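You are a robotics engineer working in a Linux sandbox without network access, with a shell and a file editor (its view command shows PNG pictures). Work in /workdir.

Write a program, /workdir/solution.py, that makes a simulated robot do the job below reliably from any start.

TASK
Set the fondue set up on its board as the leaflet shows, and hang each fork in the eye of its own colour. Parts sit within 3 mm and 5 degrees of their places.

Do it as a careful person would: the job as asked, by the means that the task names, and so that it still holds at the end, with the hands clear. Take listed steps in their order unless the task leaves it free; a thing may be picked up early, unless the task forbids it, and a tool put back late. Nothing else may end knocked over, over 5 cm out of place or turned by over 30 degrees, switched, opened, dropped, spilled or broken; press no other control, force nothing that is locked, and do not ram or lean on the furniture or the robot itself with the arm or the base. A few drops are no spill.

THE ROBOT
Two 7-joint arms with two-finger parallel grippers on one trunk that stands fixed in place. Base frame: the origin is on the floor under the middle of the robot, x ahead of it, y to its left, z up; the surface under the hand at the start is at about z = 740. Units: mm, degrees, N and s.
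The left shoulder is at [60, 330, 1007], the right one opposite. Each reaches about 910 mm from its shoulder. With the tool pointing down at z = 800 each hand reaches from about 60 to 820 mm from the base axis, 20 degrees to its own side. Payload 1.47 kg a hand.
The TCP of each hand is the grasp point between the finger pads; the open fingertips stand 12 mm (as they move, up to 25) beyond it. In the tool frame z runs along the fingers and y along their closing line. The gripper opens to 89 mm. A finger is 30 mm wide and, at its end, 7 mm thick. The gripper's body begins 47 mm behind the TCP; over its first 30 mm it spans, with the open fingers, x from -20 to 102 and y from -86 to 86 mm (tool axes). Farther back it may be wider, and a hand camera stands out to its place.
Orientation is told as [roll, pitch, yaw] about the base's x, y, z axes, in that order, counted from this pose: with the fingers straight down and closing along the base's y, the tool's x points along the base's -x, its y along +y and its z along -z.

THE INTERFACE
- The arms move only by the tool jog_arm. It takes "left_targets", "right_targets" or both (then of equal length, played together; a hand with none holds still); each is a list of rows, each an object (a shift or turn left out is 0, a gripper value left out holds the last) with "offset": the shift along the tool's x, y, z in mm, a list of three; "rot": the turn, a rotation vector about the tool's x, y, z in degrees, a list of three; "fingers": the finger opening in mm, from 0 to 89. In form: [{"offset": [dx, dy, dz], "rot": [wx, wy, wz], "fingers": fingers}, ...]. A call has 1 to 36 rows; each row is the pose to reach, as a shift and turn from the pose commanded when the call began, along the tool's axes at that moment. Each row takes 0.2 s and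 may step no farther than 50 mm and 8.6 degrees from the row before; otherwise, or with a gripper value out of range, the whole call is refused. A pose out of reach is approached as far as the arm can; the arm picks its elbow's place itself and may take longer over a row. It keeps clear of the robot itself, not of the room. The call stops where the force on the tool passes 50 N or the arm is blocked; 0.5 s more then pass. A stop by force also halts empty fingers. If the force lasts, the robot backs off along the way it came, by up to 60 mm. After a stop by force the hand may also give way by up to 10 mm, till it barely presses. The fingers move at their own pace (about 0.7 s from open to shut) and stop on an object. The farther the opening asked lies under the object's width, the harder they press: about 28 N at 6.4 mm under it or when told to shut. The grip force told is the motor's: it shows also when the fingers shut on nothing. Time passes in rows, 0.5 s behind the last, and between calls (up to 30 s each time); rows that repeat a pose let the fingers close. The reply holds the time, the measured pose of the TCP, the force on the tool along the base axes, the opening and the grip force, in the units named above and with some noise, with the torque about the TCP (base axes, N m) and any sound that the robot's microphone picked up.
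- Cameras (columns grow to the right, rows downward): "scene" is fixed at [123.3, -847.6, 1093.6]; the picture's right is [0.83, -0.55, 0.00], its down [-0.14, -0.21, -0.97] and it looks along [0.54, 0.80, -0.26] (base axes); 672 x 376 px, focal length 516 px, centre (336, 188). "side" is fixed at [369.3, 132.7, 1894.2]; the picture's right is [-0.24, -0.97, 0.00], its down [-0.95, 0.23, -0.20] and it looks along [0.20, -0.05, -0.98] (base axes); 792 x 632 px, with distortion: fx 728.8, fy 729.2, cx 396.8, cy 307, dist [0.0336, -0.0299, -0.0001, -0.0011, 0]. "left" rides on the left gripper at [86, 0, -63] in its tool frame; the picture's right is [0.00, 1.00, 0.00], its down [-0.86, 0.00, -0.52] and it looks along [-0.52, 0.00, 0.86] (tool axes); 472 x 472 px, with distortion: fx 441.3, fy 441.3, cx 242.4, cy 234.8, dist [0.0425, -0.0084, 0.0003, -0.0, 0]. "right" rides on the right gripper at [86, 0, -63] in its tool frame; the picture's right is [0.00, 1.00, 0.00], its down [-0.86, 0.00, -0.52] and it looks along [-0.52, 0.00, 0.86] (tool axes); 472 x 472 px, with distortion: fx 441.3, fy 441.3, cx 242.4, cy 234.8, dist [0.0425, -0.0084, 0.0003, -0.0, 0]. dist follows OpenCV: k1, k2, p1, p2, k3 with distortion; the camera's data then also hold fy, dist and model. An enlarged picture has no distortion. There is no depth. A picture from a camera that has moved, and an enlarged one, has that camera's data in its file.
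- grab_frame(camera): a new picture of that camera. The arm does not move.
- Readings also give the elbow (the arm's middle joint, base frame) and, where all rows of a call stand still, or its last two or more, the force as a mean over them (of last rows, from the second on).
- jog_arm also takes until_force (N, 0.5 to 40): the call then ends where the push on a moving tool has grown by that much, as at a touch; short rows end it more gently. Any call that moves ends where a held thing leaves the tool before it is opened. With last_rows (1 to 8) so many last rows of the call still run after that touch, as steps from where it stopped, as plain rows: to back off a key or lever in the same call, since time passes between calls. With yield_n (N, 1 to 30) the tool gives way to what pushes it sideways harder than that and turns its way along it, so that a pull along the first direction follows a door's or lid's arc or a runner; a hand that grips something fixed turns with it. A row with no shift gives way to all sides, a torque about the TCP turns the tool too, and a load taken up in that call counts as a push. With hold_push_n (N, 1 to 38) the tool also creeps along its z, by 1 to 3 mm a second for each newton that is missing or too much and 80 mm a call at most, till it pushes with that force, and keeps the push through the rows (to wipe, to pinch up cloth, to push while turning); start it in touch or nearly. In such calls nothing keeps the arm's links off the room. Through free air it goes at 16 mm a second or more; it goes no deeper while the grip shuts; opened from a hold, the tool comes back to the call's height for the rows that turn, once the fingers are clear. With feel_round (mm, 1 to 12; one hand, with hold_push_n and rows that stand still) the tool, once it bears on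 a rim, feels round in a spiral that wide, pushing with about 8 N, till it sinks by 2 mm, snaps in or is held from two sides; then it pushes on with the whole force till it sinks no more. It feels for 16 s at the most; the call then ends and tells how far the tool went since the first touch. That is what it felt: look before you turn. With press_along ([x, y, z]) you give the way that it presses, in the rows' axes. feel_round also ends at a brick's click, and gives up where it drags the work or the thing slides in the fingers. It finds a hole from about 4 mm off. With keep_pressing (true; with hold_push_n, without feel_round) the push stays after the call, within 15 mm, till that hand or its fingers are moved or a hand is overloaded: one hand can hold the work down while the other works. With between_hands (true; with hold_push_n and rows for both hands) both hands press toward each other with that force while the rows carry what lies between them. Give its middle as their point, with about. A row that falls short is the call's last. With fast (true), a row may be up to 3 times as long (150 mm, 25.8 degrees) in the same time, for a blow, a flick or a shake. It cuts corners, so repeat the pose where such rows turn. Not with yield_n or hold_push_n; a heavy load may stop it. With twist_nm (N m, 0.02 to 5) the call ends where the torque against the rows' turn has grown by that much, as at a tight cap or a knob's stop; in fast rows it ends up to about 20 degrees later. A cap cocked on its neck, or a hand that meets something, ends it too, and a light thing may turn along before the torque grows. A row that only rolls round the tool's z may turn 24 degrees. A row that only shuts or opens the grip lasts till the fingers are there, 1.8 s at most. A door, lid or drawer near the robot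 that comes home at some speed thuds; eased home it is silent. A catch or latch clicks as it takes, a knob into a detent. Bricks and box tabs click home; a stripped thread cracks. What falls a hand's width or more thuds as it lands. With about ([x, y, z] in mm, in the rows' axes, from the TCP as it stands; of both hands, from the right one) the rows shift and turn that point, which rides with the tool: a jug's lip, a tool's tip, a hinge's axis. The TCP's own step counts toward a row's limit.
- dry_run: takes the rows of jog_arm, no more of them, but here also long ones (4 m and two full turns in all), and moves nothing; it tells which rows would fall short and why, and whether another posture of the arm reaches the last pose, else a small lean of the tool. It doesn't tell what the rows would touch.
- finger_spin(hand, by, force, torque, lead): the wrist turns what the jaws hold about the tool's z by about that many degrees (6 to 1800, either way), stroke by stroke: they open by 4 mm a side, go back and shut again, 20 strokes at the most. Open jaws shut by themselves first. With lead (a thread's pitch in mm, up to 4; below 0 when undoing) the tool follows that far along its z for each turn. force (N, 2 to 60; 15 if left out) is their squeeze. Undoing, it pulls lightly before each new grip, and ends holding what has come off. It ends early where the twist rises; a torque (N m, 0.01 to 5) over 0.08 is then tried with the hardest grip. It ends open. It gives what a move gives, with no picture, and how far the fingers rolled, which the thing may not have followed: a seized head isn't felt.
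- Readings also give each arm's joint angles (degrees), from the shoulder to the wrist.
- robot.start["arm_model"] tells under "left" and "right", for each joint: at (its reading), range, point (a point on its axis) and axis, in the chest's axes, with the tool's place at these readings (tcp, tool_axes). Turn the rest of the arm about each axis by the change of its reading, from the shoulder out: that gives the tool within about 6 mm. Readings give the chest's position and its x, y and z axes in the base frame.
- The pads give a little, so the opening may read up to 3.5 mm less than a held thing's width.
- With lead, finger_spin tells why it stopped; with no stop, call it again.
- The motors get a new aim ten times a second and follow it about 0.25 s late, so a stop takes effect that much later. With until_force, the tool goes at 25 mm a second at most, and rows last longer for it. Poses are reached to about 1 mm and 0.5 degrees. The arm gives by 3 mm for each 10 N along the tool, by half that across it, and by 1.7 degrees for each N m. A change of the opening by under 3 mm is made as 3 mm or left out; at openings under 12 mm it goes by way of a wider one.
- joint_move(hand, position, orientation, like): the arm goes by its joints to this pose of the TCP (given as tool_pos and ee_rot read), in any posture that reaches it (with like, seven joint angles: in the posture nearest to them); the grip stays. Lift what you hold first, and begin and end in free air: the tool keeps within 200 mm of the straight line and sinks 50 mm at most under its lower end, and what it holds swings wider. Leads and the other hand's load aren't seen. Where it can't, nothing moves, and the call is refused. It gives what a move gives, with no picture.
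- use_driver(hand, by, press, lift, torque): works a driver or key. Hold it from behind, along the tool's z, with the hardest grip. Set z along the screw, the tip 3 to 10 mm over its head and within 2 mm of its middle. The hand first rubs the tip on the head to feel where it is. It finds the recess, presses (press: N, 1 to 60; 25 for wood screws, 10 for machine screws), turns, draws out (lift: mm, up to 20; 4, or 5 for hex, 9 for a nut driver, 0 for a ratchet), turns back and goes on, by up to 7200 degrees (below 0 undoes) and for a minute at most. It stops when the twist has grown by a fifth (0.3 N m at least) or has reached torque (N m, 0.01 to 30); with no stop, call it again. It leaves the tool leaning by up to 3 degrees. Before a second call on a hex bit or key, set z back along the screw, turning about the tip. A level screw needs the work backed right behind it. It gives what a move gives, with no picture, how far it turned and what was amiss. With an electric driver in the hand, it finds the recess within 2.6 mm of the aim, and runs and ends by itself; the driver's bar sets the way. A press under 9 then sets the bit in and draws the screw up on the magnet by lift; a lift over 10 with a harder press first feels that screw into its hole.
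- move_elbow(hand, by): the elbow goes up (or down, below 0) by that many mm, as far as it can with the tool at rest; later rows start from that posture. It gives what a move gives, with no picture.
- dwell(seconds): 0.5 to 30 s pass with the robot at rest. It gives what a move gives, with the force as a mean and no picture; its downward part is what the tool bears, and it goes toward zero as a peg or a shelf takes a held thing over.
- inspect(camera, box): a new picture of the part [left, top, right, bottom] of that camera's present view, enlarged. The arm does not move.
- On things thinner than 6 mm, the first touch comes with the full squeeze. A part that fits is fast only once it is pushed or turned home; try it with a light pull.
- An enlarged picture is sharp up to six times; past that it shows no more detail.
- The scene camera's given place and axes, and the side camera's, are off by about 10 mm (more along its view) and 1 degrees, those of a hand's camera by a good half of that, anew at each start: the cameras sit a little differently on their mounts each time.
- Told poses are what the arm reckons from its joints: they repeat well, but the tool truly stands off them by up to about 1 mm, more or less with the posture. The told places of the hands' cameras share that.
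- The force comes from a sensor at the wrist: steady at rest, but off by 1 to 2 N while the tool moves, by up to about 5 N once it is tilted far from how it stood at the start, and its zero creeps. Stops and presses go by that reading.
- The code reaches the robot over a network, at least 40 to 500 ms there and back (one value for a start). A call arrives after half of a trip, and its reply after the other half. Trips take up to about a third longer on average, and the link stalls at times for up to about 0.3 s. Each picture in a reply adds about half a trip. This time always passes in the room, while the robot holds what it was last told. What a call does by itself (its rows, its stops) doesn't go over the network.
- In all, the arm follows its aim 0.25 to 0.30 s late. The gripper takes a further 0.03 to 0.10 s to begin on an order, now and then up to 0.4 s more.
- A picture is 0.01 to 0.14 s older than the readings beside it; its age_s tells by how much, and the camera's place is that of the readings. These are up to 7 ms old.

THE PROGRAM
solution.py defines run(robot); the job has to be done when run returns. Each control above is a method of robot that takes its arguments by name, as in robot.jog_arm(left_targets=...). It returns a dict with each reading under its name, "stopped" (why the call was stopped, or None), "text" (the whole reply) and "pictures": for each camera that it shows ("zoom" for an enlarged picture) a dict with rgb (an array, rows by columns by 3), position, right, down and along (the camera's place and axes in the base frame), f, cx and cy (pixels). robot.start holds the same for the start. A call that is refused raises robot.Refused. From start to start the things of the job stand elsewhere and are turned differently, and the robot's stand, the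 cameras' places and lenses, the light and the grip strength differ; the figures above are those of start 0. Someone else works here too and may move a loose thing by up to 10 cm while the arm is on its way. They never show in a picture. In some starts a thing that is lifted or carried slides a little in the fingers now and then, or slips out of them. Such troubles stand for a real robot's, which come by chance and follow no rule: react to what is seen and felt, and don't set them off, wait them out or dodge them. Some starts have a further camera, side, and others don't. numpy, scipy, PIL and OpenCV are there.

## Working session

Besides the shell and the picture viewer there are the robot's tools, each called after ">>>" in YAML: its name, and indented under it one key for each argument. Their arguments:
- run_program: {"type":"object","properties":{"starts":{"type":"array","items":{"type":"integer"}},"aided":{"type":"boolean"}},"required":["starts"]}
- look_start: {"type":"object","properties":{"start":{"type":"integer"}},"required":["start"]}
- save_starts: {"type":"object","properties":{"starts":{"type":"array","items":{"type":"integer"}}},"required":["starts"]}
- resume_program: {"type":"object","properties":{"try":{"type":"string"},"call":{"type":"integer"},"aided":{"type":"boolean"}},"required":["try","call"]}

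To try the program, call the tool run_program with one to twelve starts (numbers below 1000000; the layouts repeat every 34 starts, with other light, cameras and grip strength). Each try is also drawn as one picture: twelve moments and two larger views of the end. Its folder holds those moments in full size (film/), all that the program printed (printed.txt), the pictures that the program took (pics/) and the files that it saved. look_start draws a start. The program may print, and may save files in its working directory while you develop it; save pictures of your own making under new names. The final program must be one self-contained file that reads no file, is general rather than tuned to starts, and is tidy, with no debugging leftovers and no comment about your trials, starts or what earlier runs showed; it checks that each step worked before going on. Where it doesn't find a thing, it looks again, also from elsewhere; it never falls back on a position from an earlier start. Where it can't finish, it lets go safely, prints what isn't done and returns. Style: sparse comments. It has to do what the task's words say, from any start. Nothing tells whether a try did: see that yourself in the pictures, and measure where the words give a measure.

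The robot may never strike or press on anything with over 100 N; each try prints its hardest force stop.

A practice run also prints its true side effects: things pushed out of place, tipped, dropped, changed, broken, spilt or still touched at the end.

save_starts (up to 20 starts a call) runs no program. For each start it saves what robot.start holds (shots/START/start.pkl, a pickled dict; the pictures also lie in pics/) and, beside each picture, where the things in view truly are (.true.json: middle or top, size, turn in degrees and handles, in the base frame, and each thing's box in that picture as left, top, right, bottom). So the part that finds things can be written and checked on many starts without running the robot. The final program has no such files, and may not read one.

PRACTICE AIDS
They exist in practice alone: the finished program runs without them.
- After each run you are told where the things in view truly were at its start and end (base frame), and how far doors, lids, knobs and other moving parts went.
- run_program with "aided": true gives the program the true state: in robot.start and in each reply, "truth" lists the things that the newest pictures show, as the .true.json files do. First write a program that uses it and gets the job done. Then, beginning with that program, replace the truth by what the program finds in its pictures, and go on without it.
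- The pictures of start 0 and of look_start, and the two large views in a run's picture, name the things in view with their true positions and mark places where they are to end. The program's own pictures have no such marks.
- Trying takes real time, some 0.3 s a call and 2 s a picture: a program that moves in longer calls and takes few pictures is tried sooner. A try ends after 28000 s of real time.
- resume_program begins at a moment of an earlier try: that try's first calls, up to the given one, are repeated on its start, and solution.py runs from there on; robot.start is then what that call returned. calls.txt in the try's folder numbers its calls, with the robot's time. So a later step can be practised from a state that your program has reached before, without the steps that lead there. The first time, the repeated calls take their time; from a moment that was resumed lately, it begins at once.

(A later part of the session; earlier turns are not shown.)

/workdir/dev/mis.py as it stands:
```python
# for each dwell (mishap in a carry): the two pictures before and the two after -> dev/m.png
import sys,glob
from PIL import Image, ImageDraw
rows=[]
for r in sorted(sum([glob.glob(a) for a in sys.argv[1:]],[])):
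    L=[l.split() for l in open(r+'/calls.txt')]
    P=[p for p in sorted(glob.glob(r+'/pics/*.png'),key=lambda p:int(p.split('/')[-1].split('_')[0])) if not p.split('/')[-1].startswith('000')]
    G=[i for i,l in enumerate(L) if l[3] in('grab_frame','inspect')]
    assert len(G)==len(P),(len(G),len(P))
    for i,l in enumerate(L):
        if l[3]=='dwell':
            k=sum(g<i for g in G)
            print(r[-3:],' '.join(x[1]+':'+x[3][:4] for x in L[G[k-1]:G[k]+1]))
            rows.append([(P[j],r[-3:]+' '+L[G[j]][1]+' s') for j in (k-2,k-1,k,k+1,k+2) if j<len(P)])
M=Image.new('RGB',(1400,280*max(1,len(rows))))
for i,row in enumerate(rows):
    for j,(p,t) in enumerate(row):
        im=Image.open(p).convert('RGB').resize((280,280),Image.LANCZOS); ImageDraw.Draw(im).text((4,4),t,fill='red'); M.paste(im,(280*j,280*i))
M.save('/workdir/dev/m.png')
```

>>> run_program:
  starts: [799,806,807,808,809,810,811,812,813,814,815]
  aided: false

```text
start 799: the program ran to its end; ended at 778 s after 472 calls; force stops 0; side effects: none; picture: runs/058_start799/film.png
truly, at the start (base frame, mm): fondue board middle [579.0, 37.0, 812.0], turned -90.0 degrees; stove leg middle [671.0, -190.0, 785.0], turned -96.0 degrees; stove leg middle [667.0, -230.0, 785.0], turned -96.0 degrees; stove leg middle [663.0, -270.0, 785.0], turned -96.0 degrees; burner bowl middle [338.0, 103.0, 753.0], turned -71.0 degrees; fuel tin middle [447.0, 136.0, 756.0], turned -169.0 degrees; burner cover middle [434.0, 42.0, 747.0], turned 112.0 degrees; burner snuffer middle [505.0, -437.0, 752.0], turned -87.0 degrees; stove ring middle [405.0, 274.0, 756.0], turned -89.0 degrees; fondue pot middle [671.0, 535.0, 775.0], turned 97.0 degrees; splash guard middle [592.0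, 291.0, 753.0], turned -89.0 degrees; red fondue fork middle [443.0, -279.0, 761.0], turned -83.0 degrees; yellow fondue fork middle [430.0, -178.0, 761.0], turned -83.0 degrees; green fondue fork middle [451.0, -346.0, 761.0], turned -83.0 degrees; blue fondue fork middle [438.0, -245.0, 761.0], turned -83.0 degrees; white fondue fork middle [434.0, -211.0, 761.0], turned -83.0 degrees
truly, at the end (base frame, mm): fondue board middle [579.0, 37.0, 812.0], turned -90.0 degrees; stove leg middle [640.0, 100.0, 800.0], turned -72.0 degrees; stove leg middle [548.0, 153.0, 800.0], turned -60.0 degrees; stove leg middle [548.0, 46.0, 800.0], turned -124.0 degrees; burner bowl middle [579.0, 99.0, 773.0], turned -56.0 degrees; fuel tin middle [579.0, 99.0, 780.0], turned -162.0 degrees; burner cover middle [579.0, 100.0, 793.0], turned 126.0 degrees; burner snuffer middle [580.0, 100.0, 806.0], turned -34.0 degrees; stove ring middle [589.0, 100.0, 834.0], turned -90.0 degrees; fondue pot middle [548.0, 99.0, 864.0], turned -89.0 degrees; splash guard middle [579.0, 100.0, 901.0], turned -108.0 degrees; red fondue fork middle [582.0, -99.0, 862.0], turned 99.0 degrees; yellow fondue fork middle [611.0, -80.0, 862.0], turned 129.0 degrees; green fondue fork middle [612.0, -44.0, 862.0], turned 133.0 degrees; blue fondue fork middle [580.0, -26.0, 862.0], turned 105.0 degrees; white fondue fork middle [550.0, -46.0, 862.0], turned 106.0 degrees
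The fondue set is up.

start 806: the program ran to its end; ended at 779 s after 428 calls; force stops 0; side effects: none; picture: runs/058_start806/film.png
truly, at the start (base frame, mm): fondue board middle [590.0, -5.0, 812.0], turned -89.0 degrees; stove leg middle [705.0, -243.0, 785.0], turned -84.0 degrees; stove leg middle [709.0, -283.0, 785.0], turned -84.0 degrees; stove leg middle [713.0, -323.0, 785.0], turned -84.0 degrees; burner bowl middle [413.0, 81.0, 753.0], turned 56.0 degrees; fuel tin middle [408.0, -65.0, 756.0], turned 85.0 degrees; burner cover middle [404.0, -174.0, 747.0], turned 38.0 degrees; burner snuffer middle [777.0, -478.0, 752.0], turned 157.0 degrees; stove ring middle [420.0, 231.0, 756.0], turned -93.0 degrees; fondue pot middle [618.0, 493.0, 775.0], turned -131.0 degrees; splash guard middle [642.0, 249.0, 753.0], turned -84.0 degrees; red fondue fork middle [554.0, -346.0, 761.0], turned -99.0 degrees; yellow fondue fork middle [569.0, -246.0, 761.0], turned -99.0 degrees; green fondue fork middle [543.0, -414.0, 761.0], turned -99.0 degrees; blue fondue fork middle [559.0, -313.0, 761.0], turned -99.0 degrees; white fondue fork middle [564.0, -279.0, 761.0], turned -99.0 degrees
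truly, at the end (base frame, mm): fondue board middle [590.0, -5.0, 812.0], turned -89.0 degrees; stove leg middle [650.0, 59.0, 800.0], turned -58.0 degrees; stove leg middle [557.0, 111.0, 800.0], turned -47.0 degrees; stove leg middle [558.0, 4.0, 800.0], turned -81.0 degrees; burner bowl middle [588.0, 57.0, 773.0], turned 64.0 degrees; fuel tin middle [589.0, 57.0, 780.0], turned 106.0 degrees; burner cover middle [589.0, 57.0, 793.0], turned 37.0 degrees; burner snuffer middle [590.0, 58.0, 806.0], turned -155.0 degrees; stove ring middle [598.0, 59.0, 834.0], turned -89.0 degrees; fondue pot middle [557.0, 58.0, 864.0], turned -88.0 degrees; splash guard middle [589.0, 57.0, 901.0], turned -133.0 degrees; red fondue fork middle [592.0, -140.0, 862.0], turned 109.0 degrees; yellow fondue fork middle [623.0, -121.0, 862.0], turned 125.0 degrees; green fondue fork middle [623.0, -87.0, 862.0], turned 99.0 degrees; blue fondue fork middle [590.0, -68.0, 862.0], turned 131.0 degrees; white fondue fork middle [559.0, -86.0, 862.0], turned 131.0 degrees
The fondue set is up.

start 807: the program ran to its end; ended at 811 s after 452 calls; force stops 0; side effects: none; picture: runs/058_start807/film.png
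truly, at the start (base frame, mm): fondue board middle [560.0, 0.0, 812.0], turned -90.0 degrees; stove leg middle [634.0, -245.0, 785.0], turned -100.0 degrees; stove leg middle [628.0, -284.0, 785.0], turned -100.0 degrees; stove leg middle [621.0, -324.0, 785.0], turned -100.0 degrees; burner bowl middle [354.0, 17.0, 753.0], turned -11.0 degrees; fuel tin middle [346.0, 127.0, 756.0], turned -89.0 degrees; burner cover middle [418.0, -159.0, 747.0], turned -89.0 degrees; burner snuffer middle [717.0, -391.0, 752.0], turned -59.0 degrees; stove ring middle [430.0, 244.0, 756.0], turned -94.0 degrees; fondue pot middle [521.0, 472.0, 775.0], turned -84.0 degrees; splash guard middle [615.0, 294.0, 753.0], turned -71.0 degrees; red fondue fork middle [463.0, -331.0, 761.0], turned -83.0 degrees; yellow fondue fork middle [451.0, -230.0, 761.0], turned -83.0 degrees; green fondue fork middle [472.0, -399.0, 761.0], turned -83.0 degrees; blue fondue fork middle [459.0, -297.0, 761.0], turned -83.0 degrees; white fondue fork middle [455.0, -264.0, 761.0], turned -83.0 degrees
truly, at the end (base frame, mm): fondue board middle [560.0, 0.0, 812.0], turned -90.0 degrees; stove leg middle [622.0, 62.0, 800.0], turned -74.0 degrees; stove leg middle [529.0, 116.0, 800.0], turned -61.0 degrees; stove leg middle [529.0, 8.0, 800.0], turned -124.0 degrees; burner bowl middle [559.0, 62.0, 773.0], turned 8.0 degrees; fuel tin middle [559.0, 62.0, 780.0], turned -82.0 degrees; burner cover middle [560.0, 62.0, 793.0], turned -64.0 degrees; burner snuffer middle [559.0, 62.0, 806.0], turned -15.0 degrees; stove ring middle [570.0, 62.0, 834.0], turned -90.0 degrees; fondue pot middle [530.0, 61.0, 864.0], turned -89.0 degrees; splash guard middle [558.0, 63.0, 901.0], turned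 -95.0 degrees; red fondue fork middle [560.0, -136.0, 862.0], turned 126.0 degrees; yellow fondue fork middle [592.0, -118.0, 862.0], turned 97.0 degrees; green fondue fork middle [591.0, -82.0, 862.0], turned 130.0 degrees; blue fondue fork middle [560.0, -64.0, 862.0], turned 133.0 degrees; white fondue fork middle [529.0, -82.0, 862.0], turned 118.0 degrees
The fondue set is up.

start 808: the program ran to its end; ended at 885 s after 465 calls; force stops 0; side effects: none; picture: runs/058_start808/film.png
truly, at the start (base frame, mm): fondue board middle [660.0, 0.0, 812.0], turned -90.0 degrees; stove leg middle [738.0, -231.0, 785.0], turned -87.0 degrees; stove leg middle [739.0, -271.0, 785.0], turned -87.0 degrees; stove leg middle [741.0, -311.0, 785.0], turned -87.0 degrees; burner bowl middle [484.0, -44.0, 753.0], turned 174.0 degrees; fuel tin middle [467.0, 65.0, 756.0], turned 106.0 degrees; burner cover middle [455.0, -161.0, 747.0], turned -80.0 degrees; burner snuffer middle [862.0, -267.0, 752.0], turned 128.0 degrees; stove ring middle [483.0, 273.0, 756.0], turned -111.0 degrees; fondue pot middle [719.0, 455.0, 775.0], turned -78.0 degrees; splash guard middle [660.0, 253.0, 753.0], turned -97.0 degrees; red fondue fork middle [569.0, -368.0, 761.0], turned -73.0 degrees; yellow fondue fork middle [540.0, -270.0, 761.0], turned -73.0 degrees; green fondue fork middle [589.0, -433.0, 761.0], turned -73.0 degrees; blue fondue fork middle [559.0, -335.0, 761.0], turned -73.0 degrees; white fondue fork middle [549.0, -302.0, 761.0], turned -73.0 degrees
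truly, at the end (base frame, mm): fondue board middle [660.0, 0.0, 812.0], turned -90.0 degrees; stove leg middle [722.0, 62.0, 800.0], turned -65.0 degrees; stove leg middle [629.0, 116.0, 800.0], turned -55.0 degrees; stove leg middle [629.0, 9.0, 800.0], turned -88.0 degrees; burner bowl middle [660.0, 62.0, 773.0], turned 132.0 degrees; fuel tin middle [661.0, 62.0, 780.0], turned 109.0 degrees; burner cover middle [660.0, 61.0, 793.0], turned -52.0 degrees; burner snuffer middle [660.0, 62.0, 806.0], turned 127.0 degrees; stove ring middle [670.0, 62.0, 834.0], turned -90.0 degrees; fondue pot middle [629.0, 61.0, 864.0], turned -90.0 degrees; splash guard middle [661.0, 61.0, 901.0], turned -114.0 degrees; red fondue fork middle [660.0, -136.0, 862.0], turned 93.0 degrees; yellow fondue fork middle [692.0, -118.0, 862.0], turned 93.0 degrees; green fondue fork middle [691.0, -82.0, 862.0], turned 96.0 degrees; blue fondue fork middle [661.0, -64.0, 862.0], turned 99.0 degrees; white fondue fork middle [629.0, -83.0, 862.0], turned 99.0 degrees
The fondue set is up.

start 809: the program ran to its end; ended at 958 s after 500 calls; force stops 0; side effects: none; picture: runs/058_start809/film.png
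truly, at the start (base frame, mm): fondue board middle [631.0, -9.0, 812.0], turned -93.0 degrees; stove leg middle [760.0, -239.0, 785.0], turned -88.0 degrees; stove leg middle [762.0, -279.0, 785.0], turned -88.0 degrees; stove leg middle [764.0, -319.0, 785.0], turned -88.0 degrees; burner bowl middle [420.0, -3.0, 753.0], turned 117.0 degrees; fuel tin middle [466.0, 97.0, 756.0], turned -69.0 degrees; burner cover middle [452.0, -164.0, 747.0], turned 8.0 degrees; burner snuffer middle [767.0, -519.0, 752.0], turned -77.0 degrees; stove ring middle [508.0, 257.0, 756.0], turned -87.0 degrees; fondue pot middle [689.0, 466.0, 775.0], turned 149.0 degrees; splash guard middle [724.0, 258.0, 753.0], turned -93.0 degrees; red fondue fork middle [593.0, -333.0, 761.0], turned -88.0 degrees; yellow fondue fork middle [590.0, -231.0, 761.0], turned -88.0 degrees; green fondue fork middle [595.0, -401.0, 761.0], turned -88.0 degrees; blue fondue fork middle [592.0, -299.0, 761.0], turned -88.0 degrees; white fondue fork middle [591.0, -265.0, 761.0], turned -88.0 degrees
truly, at the end (base frame, mm): fondue board middle [631.0, -9.0, 812.0], turned -93.0 degrees; stove leg middle [696.0, 49.0, 800.0], turned -35.0 degrees; stove leg middle [606.0, 108.0, 800.0], turned -53.0 degrees; stove leg middle [600.0, 1.0, 800.0], turned -117.0 degrees; burner bowl middle [634.0, 52.0, 773.0], turned 134.0 degrees; burner cover middle [634.0, 52.0, 793.0], turned -26.0 degrees; burner snuffer middle [635.0, 52.0, 806.0], turned -29.0 degrees; stove ring middle [644.0, 52.0, 834.0], turned -93.0 degrees; fondue pot middle [604.0, 54.0, 865.0], turned -93.0 degrees; splash guard middle [635.0, 53.0, 901.0], turned -117.0 degrees; red fondue fork middle [622.0, -145.0, 862.0],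 turned 108.0 degrees; yellow fondue fork middle [656.0, -128.0, 862.0], turned 109.0 degrees; green fondue fork middle [659.0, -94.0, 862.0], turned 112.0 degrees; blue fondue fork middle [628.0, -74.0, 862.0], turned 114.0 degrees; white fondue fork middle [595.0, -87.0, 862.0], turned 115.0 degrees; purple fondue fork middle [593.0, -126.0, 862.0], turned 111.0 degrees
The fondue set is up.

start 810: the program ran to its end; ended at 767 s after 452 calls; force stops 0; side effects: none; picture: runs/058_start810/film.png
truly, at the start (base frame, mm): fondue board middle [622.0, -107.0, 812.0], turned -91.0 degrees; stove leg middle [673.0, -339.0, 785.0], turned -78.0 degrees; stove leg middle [681.0, -378.0, 785.0], turned -78.0 degrees; stove leg middle [689.0, -418.0, 785.0], turned -78.0 degrees; burner bowl middle [458.0, -80.0, 753.0], turned -121.0 degrees; fuel tin middle [357.0, -283.0, 756.0], turned -1.0 degrees; burner cover middle [412.0, -203.0, 747.0], turned -64.0 degrees; burner snuffer middle [807.0, -596.0, 752.0], turned -17.0 degrees; stove ring middle [447.0, 172.0, 756.0], turned -96.0 degrees; fondue pot middle [547.0, 403.0, 775.0], turned 92.0 degrees; splash guard middle [624.0, 188.0, 753.0], turned -95.0 degrees; red fondue fork middle [466.0, -459.0, 761.0], turned -100.0 degrees; yellow fondue fork middle [483.0, -359.0, 761.0], turned -100.0 degrees; green fondue fork middle [455.0, -526.0, 761.0], turned -100.0 degrees; blue fondue fork middle [472.0, -426.0, 761.0], turned -100.0 degrees; white fondue fork middle [478.0, -392.0, 761.0], turned -100.0 degrees
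truly, at the end (base frame, mm): fondue board middle [622.0, -107.0, 812.0], turned -91.0 degrees; stove leg middle [685.0, -46.0, 800.0], turned -53.0 degrees; stove leg middle [594.0, 9.0, 800.0], turned -41.0 degrees; stove leg middle [592.0, -97.0, 800.0], turned -77.0 degrees; burner bowl middle [623.0, -45.0, 773.0], turned -169.0 degrees; fuel tin middle [624.0, -45.0, 780.0], turned 30.0 degrees; burner cover middle [624.0, -45.0, 793.0], turned -41.0 degrees; burner snuffer middle [623.0, -44.0, 806.0], turned 30.0 degrees; stove ring middle [633.0, -45.0, 834.0], turned -91.0 degrees; fondue pot middle [593.0, -45.0, 865.0], turned -91.0 degrees; splash guard middle [624.0, -45.0, 901.0], turned -114.0 degrees; red fondue fork middle [618.0, -243.0, 862.0], turned 114.0 degrees; yellow fondue fork middle [649.0, -224.0, 862.0], turned 85.0 degrees; green fondue fork middle [651.0, -189.0, 862.0], turned 88.0 degrees; blue fondue fork middle [620.0, -170.0, 862.0], turned 121.0 degrees; white fondue fork middle [588.0, -189.0, 862.0], turned 90.0 degrees
The fondue set is up.

start 811: the program ran to its end; ended at 1009 s after 477 calls; force stops 0; side effects: none; picture: runs/058_start811/film.png
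truly, at the start (base frame, mm): fondue board middle [610.0, 100.0, 812.0], turned -90.0 degrees; stove leg middle [660.0, -161.0, 785.0], turned -80.0 degrees; stove leg middle [667.0, -201.0, 785.0], turned -80.0 degrees; stove leg middle [674.0, -240.0, 785.0], turned -80.0 degrees; burner bowl middle [476.0, 89.0, 753.0], turned 89.0 degrees; fuel tin middle [395.0, 78.0, 756.0], turned -154.0 degrees; burner cover middle [415.0, -23.0, 747.0], turned 97.0 degrees; burner snuffer middle [635.0, -372.0, 752.0], turned 175.0 degrees; stove ring middle [427.0, 260.0, 756.0], turned -92.0 degrees; fondue pot middle [582.0, 526.0, 775.0], turned -70.0 degrees; splash guard middle [630.0, 340.0, 753.0], turned -90.0 degrees; red fondue fork middle [478.0, -238.0, 761.0], turned -89.0 degrees; yellow fondue fork middle [477.0, -136.0, 761.0], turned -89.0 degrees; green fondue fork middle [478.0, -306.0, 761.0], turned -89.0 degrees; blue fondue fork middle [477.0, -204.0, 761.0], turned -89.0 degrees; white fondue fork middle [477.0, -170.0, 761.0], turned -89.0 degrees
truly, at the end (base frame, mm): fondue board middle [610.0, 100.0, 812.0], turned -90.0 degrees; stove leg middle [672.0, 162.0, 800.0], turned -26.0 degrees; stove leg middle [578.0, 215.0, 800.0], turned -21.0 degrees; stove leg middle [579.0, 108.0, 800.0], turned -107.0 degrees; burner bowl middle [610.0, 161.0, 773.0], turned 102.0 degrees; fuel tin middle [610.0, 161.0, 780.0], turned -135.0 degrees; burner cover middle [610.0, 162.0, 793.0], turned 65.0 degrees; burner snuffer middle [611.0, 162.0, 806.0], turned -140.0 degrees; stove ring middle [620.0, 162.0, 834.0], turned -90.0 degrees; fondue pot middle [580.0, 162.0, 864.0], turned -89.0 degrees; splash guard middle [610.0, 162.0, 901.0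], turned -108.0 degrees; red fondue fork middle [611.0, -36.0, 862.0], turned 71.0 degrees; yellow fondue fork middle [643.0, -19.0, 862.0], turned 89.0 degrees; green fondue fork middle [642.0, 18.0, 862.0], turned 46.0 degrees; blue fondue fork middle [611.0, 36.0, 862.0], turned 46.0 degrees; white fondue fork middle [580.0, 18.0, 862.0], turned 75.0 degrees
The fondue set is up.

start 812: the program ran to its end; ended at 832 s after 461 calls; force stops 0; side effects: none; picture: runs/058_start812/film.png
truly, at the start (base frame, mm): fondue board middle [507.0, -5.0, 812.0], turned -90.0 degrees; stove leg middle [634.0, -241.0, 785.0], turned -87.0 degrees; stove leg middle [636.0, -281.0, 785.0], turned -87.0 degrees; stove leg middle [638.0, -321.0, 785.0], turned -87.0 degrees; burner bowl middle [504.0, 423.0, 753.0], turned -93.0 degrees; fuel tin middle [348.0, 42.0, 756.0], turned -31.0 degrees; burner cover middle [345.0, -125.0, 747.0], turned -22.0 degrees; burner snuffer middle [653.0, -395.0, 752.0], turned 76.0 degrees; stove ring middle [405.0, 265.0, 756.0], turned -91.0 degrees; fondue pot middle [760.0, 361.0, 775.0], turned 81.0 degrees; splash guard middle [560.0, 275.0, 753.0], turned -90.0 degrees; red fondue fork middle [471.0, -311.0, 761.0], turned -98.0 degrees; yellow fondue fork middle [485.0, -210.0, 761.0], turned -98.0 degrees; green fondue fork middle [462.0, -379.0, 761.0], turned -98.0 degrees; blue fondue fork middle [476.0, -278.0, 761.0], turned -98.0 degrees; white fondue fork middle [480.0, -244.0, 761.0], turned -98.0 degrees
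truly, at the end (base frame, mm): fondue board middle [507.0, -5.0, 812.0], turned -90.0 degrees; stove leg middle [568.0, 58.0, 800.0], turned -59.0 degrees; stove leg middle [475.0, 111.0, 800.0], turned -46.0 degrees; stove leg middle [476.0, 4.0, 800.0], turned -80.0 degrees; burner bowl middle [506.0, 57.0, 773.0], turned -135.0 degrees; fuel tin middle [507.0, 56.0, 780.0], turned -17.0 degrees; burner cover middle [507.0, 57.0, 793.0], turned 4.0 degrees; burner snuffer middle [507.0, 57.0, 806.0], turned 123.0 degrees; stove ring middle [516.0, 58.0, 834.0], turned -90.0 degrees; fondue pot middle [476.0, 57.0, 865.0], turned -90.0 degrees; splash guard middle [508.0, 56.0, 902.0], turned -115.0 degrees; red fondue fork middle [508.0, -141.0, 862.0], turned 113.0 degrees; yellow fondue fork middle [539.0, -123.0, 862.0], turned 92.0 degrees; green fondue fork middle [539.0, -87.0, 862.0], turned 64.0 degrees; blue fondue fork middle [508.0, -69.0, 862.0], turned 121.0 degrees; white fondue fork middle [477.0, -86.0, 862.0], turned 150.0 degrees
The fondue set is up.

start 813: the program ran to its end; ended at 970 s after 491 calls; force stops 0; side effects: none; picture: runs/058_start813/film.png
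truly, at the start (base frame, mm): fondue board middle [667.0, 39.0, 812.0], turned -87.0 degrees; stove leg middle [708.0, -215.0, 785.0], turned -95.0 degrees; stove leg middle [705.0, -254.0, 785.0], turned -95.0 degrees; stove leg middle [701.0, -294.0, 785.0], turned -95.0 degrees; burner bowl middle [454.0, 48.0, 753.0], turned -6.0 degrees; fuel tin middle [477.0, 143.0, 756.0], turned -20.0 degrees; burner cover middle [494.0, -69.0, 747.0], turned -105.0 degrees; burner snuffer middle [734.0, -373.0, 752.0], turned -60.0 degrees; stove ring middle [508.0, 292.0, 756.0], turned -78.0 degrees; fondue pot middle [707.0, 518.0, 775.0], turned 142.0 degrees; splash guard middle [699.0, 294.0, 753.0], turned -90.0 degrees; red fondue fork middle [517.0, -275.0, 761.0], turned -79.0 degrees; yellow fondue fork middle [499.0, -175.0, 761.0], turned -79.0 degrees; green fondue fork middle [530.0, -342.0, 761.0], turned -79.0 degrees; blue fondue fork middle [511.0, -242.0, 761.0], turned -79.0 degrees; white fondue fork middle [505.0, -209.0, 761.0], turned -79.0 degrees
truly, at the end (base frame, mm): fondue board middle [667.0, 39.0, 812.0], turned -87.0 degrees; stove leg middle [726.0, 104.0, 800.0], turned -12.0 degrees; stove leg middle [630.0, 153.0, 800.0], turned -62.0 degrees; stove leg middle [635.0, 46.0, 800.0], turned -96.0 degrees; burner bowl middle [664.0, 101.0, 773.0], turned 9.0 degrees; fuel tin middle [665.0, 101.0, 780.0], turned -16.0 degrees; burner cover middle [664.0, 101.0, 793.0], turned -143.0 degrees; burner snuffer middle [664.0, 102.0, 806.0], turned -51.0 degrees; stove ring middle [674.0, 102.0, 834.0], turned -87.0 degrees; fondue pot middle [634.0, 100.0, 864.0], turned -87.0 degrees; splash guard middle [665.0, 101.0, 901.0],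 turned -108.0 degrees; red fondue fork middle [673.0, -96.0, 862.0], turned 126.0 degrees; yellow fondue fork middle [703.0, -76.0, 862.0], turned 126.0 degrees; green fondue fork middle [702.0, -41.0, 862.0], turned 99.0 degrees; blue fondue fork middle [670.0, -24.0, 862.0], turned 117.0 degrees; white fondue fork middle [640.0, -43.0, 862.0], turned 101.0 degrees
The fondue set is up.

start 814: the program ran to its end; ended at 845 s after 472 calls; force stops 0; side effects: none; picture: runs/058_start814/film.png
truly, at the start (base frame, mm): fondue board middle [535.0, 0.0, 812.0], turned -90.0 degrees; stove leg middle [670.0, -203.0, 785.0], turned -109.0 degrees; stove leg middle [657.0, -241.0, 785.0], turned -109.0 degrees; stove leg middle [644.0, -279.0, 785.0], turned -109.0 degrees; burner bowl middle [387.0, -96.0, 753.0], turned -65.0 degrees; fuel tin middle [321.0, 2.0, 756.0], turned -125.0 degrees; burner cover middle [303.0, -231.0, 747.0], turned -38.0 degrees; burner snuffer middle [413.0, -502.0, 752.0], turned 27.0 degrees; stove ring middle [394.0, 263.0, 756.0], turned -113.0 degrees; fondue pot middle [642.0, 436.0, 775.0], turned 100.0 degrees; splash guard middle [598.0, 260.0, 753.0], turned -83.0 degrees; red fondue fork middle [462.0, -333.0, 761.0], turned -97.0 degrees; yellow fondue fork middle [474.0, -232.0, 761.0], turned -97.0 degrees; green fondue fork middle [454.0, -401.0, 761.0], turned -97.0 degrees; blue fondue fork middle [466.0, -300.0, 761.0], turned -97.0 degrees; white fondue fork middle [470.0, -266.0, 761.0], turned -97.0 degrees
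truly, at the end (base frame, mm): fondue board middle [535.0, 0.0, 812.0], turned -90.0 degrees; stove leg middle [597.0, 62.0, 800.0], turned -84.0 degrees; stove leg middle [504.0, 115.0, 800.0], turned -72.0 degrees; stove leg middle [504.0, 8.0, 800.0], turned -137.0 degrees; burner bowl middle [534.0, 62.0, 773.0], turned -43.0 degrees; fuel tin middle [535.0, 61.0, 780.0], turned -103.0 degrees; burner cover middle [535.0, 62.0, 793.0], turned -1.0 degrees; burner snuffer middle [535.0, 62.0, 806.0], turned 93.0 degrees; stove ring middle [545.0, 62.0, 834.0], turned -90.0 degrees; fondue pot middle [504.0, 61.0, 864.0], turned -89.0 degrees; splash guard middle [535.0, 62.0, 901.0], turned -105.0 degrees; red fondue fork middle [534.0, -136.0, 862.0], turned 113.0 degrees; yellow fondue fork middle [566.0, -118.0, 862.0], turned 98.0 degrees; green fondue fork middle [566.0, -84.0, 862.0], turned 101.0 degrees; blue fondue fork middle [534.0, -64.0, 862.0], turned 119.0 degrees; white fondue fork middle [503.0, -83.0, 862.0], turned 119.0 degrees
The fondue set is up.

start 815: the program ran to its end; ended at 631 s after 305 calls; force stops 0; side effects: none; picture: runs/058_start815/film.png
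truly, at the start (base frame, mm): fondue board middle [671.0, 44.0, 812.0], turned -93.0 degrees; stove leg middle [741.0, -190.0, 785.0], turned -90.0 degrees; stove leg middle [741.0, -230.0, 785.0], turned -90.0 degrees; stove leg middle [741.0, -270.0, 785.0], turned -90.0 degrees; burner bowl middle [512.0, 179.0, 753.0], turned -60.0 degrees; fuel tin middle [437.0, -253.0, 756.0], turned -127.0 degrees; burner cover middle [464.0, -26.0, 747.0], turned 69.0 degrees; burner snuffer middle [649.0, -411.0, 752.0], turned 4.0 degrees; stove ring middle [528.0, 337.0, 756.0], turned -89.0 degrees; fondue pot middle [704.0, 521.0, 775.0], turned -105.0 degrees; splash guard middle [756.0, 324.0, 753.0], turned -84.0 degrees; red fondue fork middle [590.0, -277.0, 761.0], turned -82.0 degrees; yellow fondue fork middle [577.0, -176.0, 761.0], turned -82.0 degrees; green fondue fork middle [599.0, -345.0, 761.0], turned -82.0 degrees; blue fondue fork middle [586.0, -244.0, 761.0], turned -82.0 degrees; white fondue fork middle [581.0, -210.0, 761.0], turned -82.0 degrees
truly, at the end (base frame, mm): fondue board middle [671.0, 44.0, 812.0], turned -93.0 degrees; stove leg middle [735.0, 103.0, 800.0], turned -39.0 degrees; stove leg middle [675.0, -223.0, 746.0], turned -93.0 degrees; stove leg middle [741.0, -270.0, 785.0], turned -90.0 degrees; burner bowl middle [673.0, 106.0, 773.0], turned -62.0 degrees; fuel tin middle [674.0, 106.0, 780.0], turned -98.0 degrees; burner cover middle [674.0, 106.0, 793.0], turned 91.0 degrees; burner snuffer middle [675.0, 106.0, 806.0], turned 50.0 degrees; stove ring middle [528.0, 337.0, 756.0], turned -89.0 degrees; fondue pot middle [704.0, 521.0, 775.0], turned -105.0 degrees; splash guard middle [756.0, 324.0, 753.0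], turned -84.0 degrees; red fondue fork middle [590.0, -277.0, 761.0], turned -82.0 degrees; yellow fondue fork middle [577.0, -176.0, 761.0], turned -83.0 degrees; green fondue fork middle [599.0, -345.0, 761.0], turned -82.0 degrees; blue fondue fork middle [606.0, -240.0, 761.0], turned -85.0 degrees; white fondue fork middle [582.0, -214.0, 761.0], turned -76.0 degrees
The leg 2 is not in place: no hand can take it to its place
Not done: leg 2, leg 3, stove ring, pot, splash guard, green fork, yellow fork, blue fork, red fork, white fork, purple fork
```

```bash
cd /workdir; python dev/mis.py 'runs/058_start815'; sed -n 215,305p runs/058_start815/calls.txt | tr '\n' ';'; ls runs/058_start815/pics | grep png | tail -32 | tr '\n' ' '
```

```text
815 196.7:grab 198.6:jog_ 202.1:jog_ 204.0:jog_ 207.3:jog_ 209.2:dwel 210.6:jog_ 213.7:jog_ 216.0:join 217.7:jog_ 219.5:jog_ 219.9:grab
815 477.3:grab 479.1:jog_ 482.6:jog_ 484.2:jog_ 486.3:jog_ 488.2:dwel 489.5:jog_ 492.3:jog_ 494.3:join 496.2:join 498.0:join 499.8:join 502.0:jog_ 503.8:jog_ 504.3:grab
215 482.6 s jog_arm;216 484.2 s jog_arm;217 486.3 s jog_arm;218 488.2 s dwell;219 489.5 s jog_arm;220 492.3 s jog_arm;221 494.3 s joint_move;222 496.2 s joint_move;223 498.0 s joint_move;224 499.8 s joint_move;225 502.0 s jog_arm;226 503.8 s jog_arm;227 504.3 s grab_frame;228 507.6 s joint_move;229 509.4 s joint_move;230 511.2 s jog_arm;231 511.6 s grab_frame;232 513.4 s jog_arm;233 515.0 s joint_move;234 517.0 s joint_move;235 518.8 s jog_arm;236 519.2 s grab_frame;237 525.4 s jog_arm;238 528.1 s joint_move;239 529.9 s jog_arm;240 530.3 s grab_frame;241 534.2 s joint_move;242 536.0 s jog_arm;243 536.5 s grab_frame;244 538.3 s jog_arm;245 539.6 s joint_move;246 541.3 s jog_arm;247 541.7 s grab_frame;248 543.6 s jog_arm;249 546.0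 s joint_move;250 548.4 s joint_move;251 550.9 s joint_move;252 554.2 s joint_move;253 556.0 s jog_arm;254 557.8 s jog_arm;255 558.2 s grab_frame;256 564.3 s jog_arm;257 566.8 s joint_move;258 569.1 s joint_move;259 570.8 s jog_arm;260 571.2 s grab_frame;261 575.6 s joint_move;262 577.4 s jog_arm;263 577.8 s grab_frame;264 579.6 s jog_arm;265 582.1 s joint_move;266 584.2 s joint_move;267 585.9 s jog_arm;268 586.3 s grab_frame;269 592.1 s jog_arm;270 594.6 s joint_move;271 596.9 s joint_move;272 598.6 s jog_arm;273 599.0 s grab_frame;274 603.3 s joint_move;275 605.1 s jog_arm;276 605.5 s grab_frame;277 607.4 s jog_arm;278 610.1 s joint_move;279 612.2 s joint_move;280 614.0 s jog_arm;281 614.4 s grab_frame;282 620.1 s jog_arm;283 623.2 s joint_move;284 625.9 s joint_move;285 627.7 s jog_arm;286 628.1 s grab_frame;287 630.6 s joint_move;194_right.png 203_left.png 205_left.png 210_left.png 213_left.png 218_left.png 225_right.png 227_right.png 234_right.png 236_right.png 241_right.png 246_right.png 249_right.png 255_right.png 257_right.png 263_right.png 268_right.png 270_right.png 285_left.png 289_left.png 295_left.png 299_left.png 302_left.png 307_left.png 315_right.png 321_right.png 324_right.png 329_right.png 334_right.png 338_right.png 343_right.png 348_left.png 
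```

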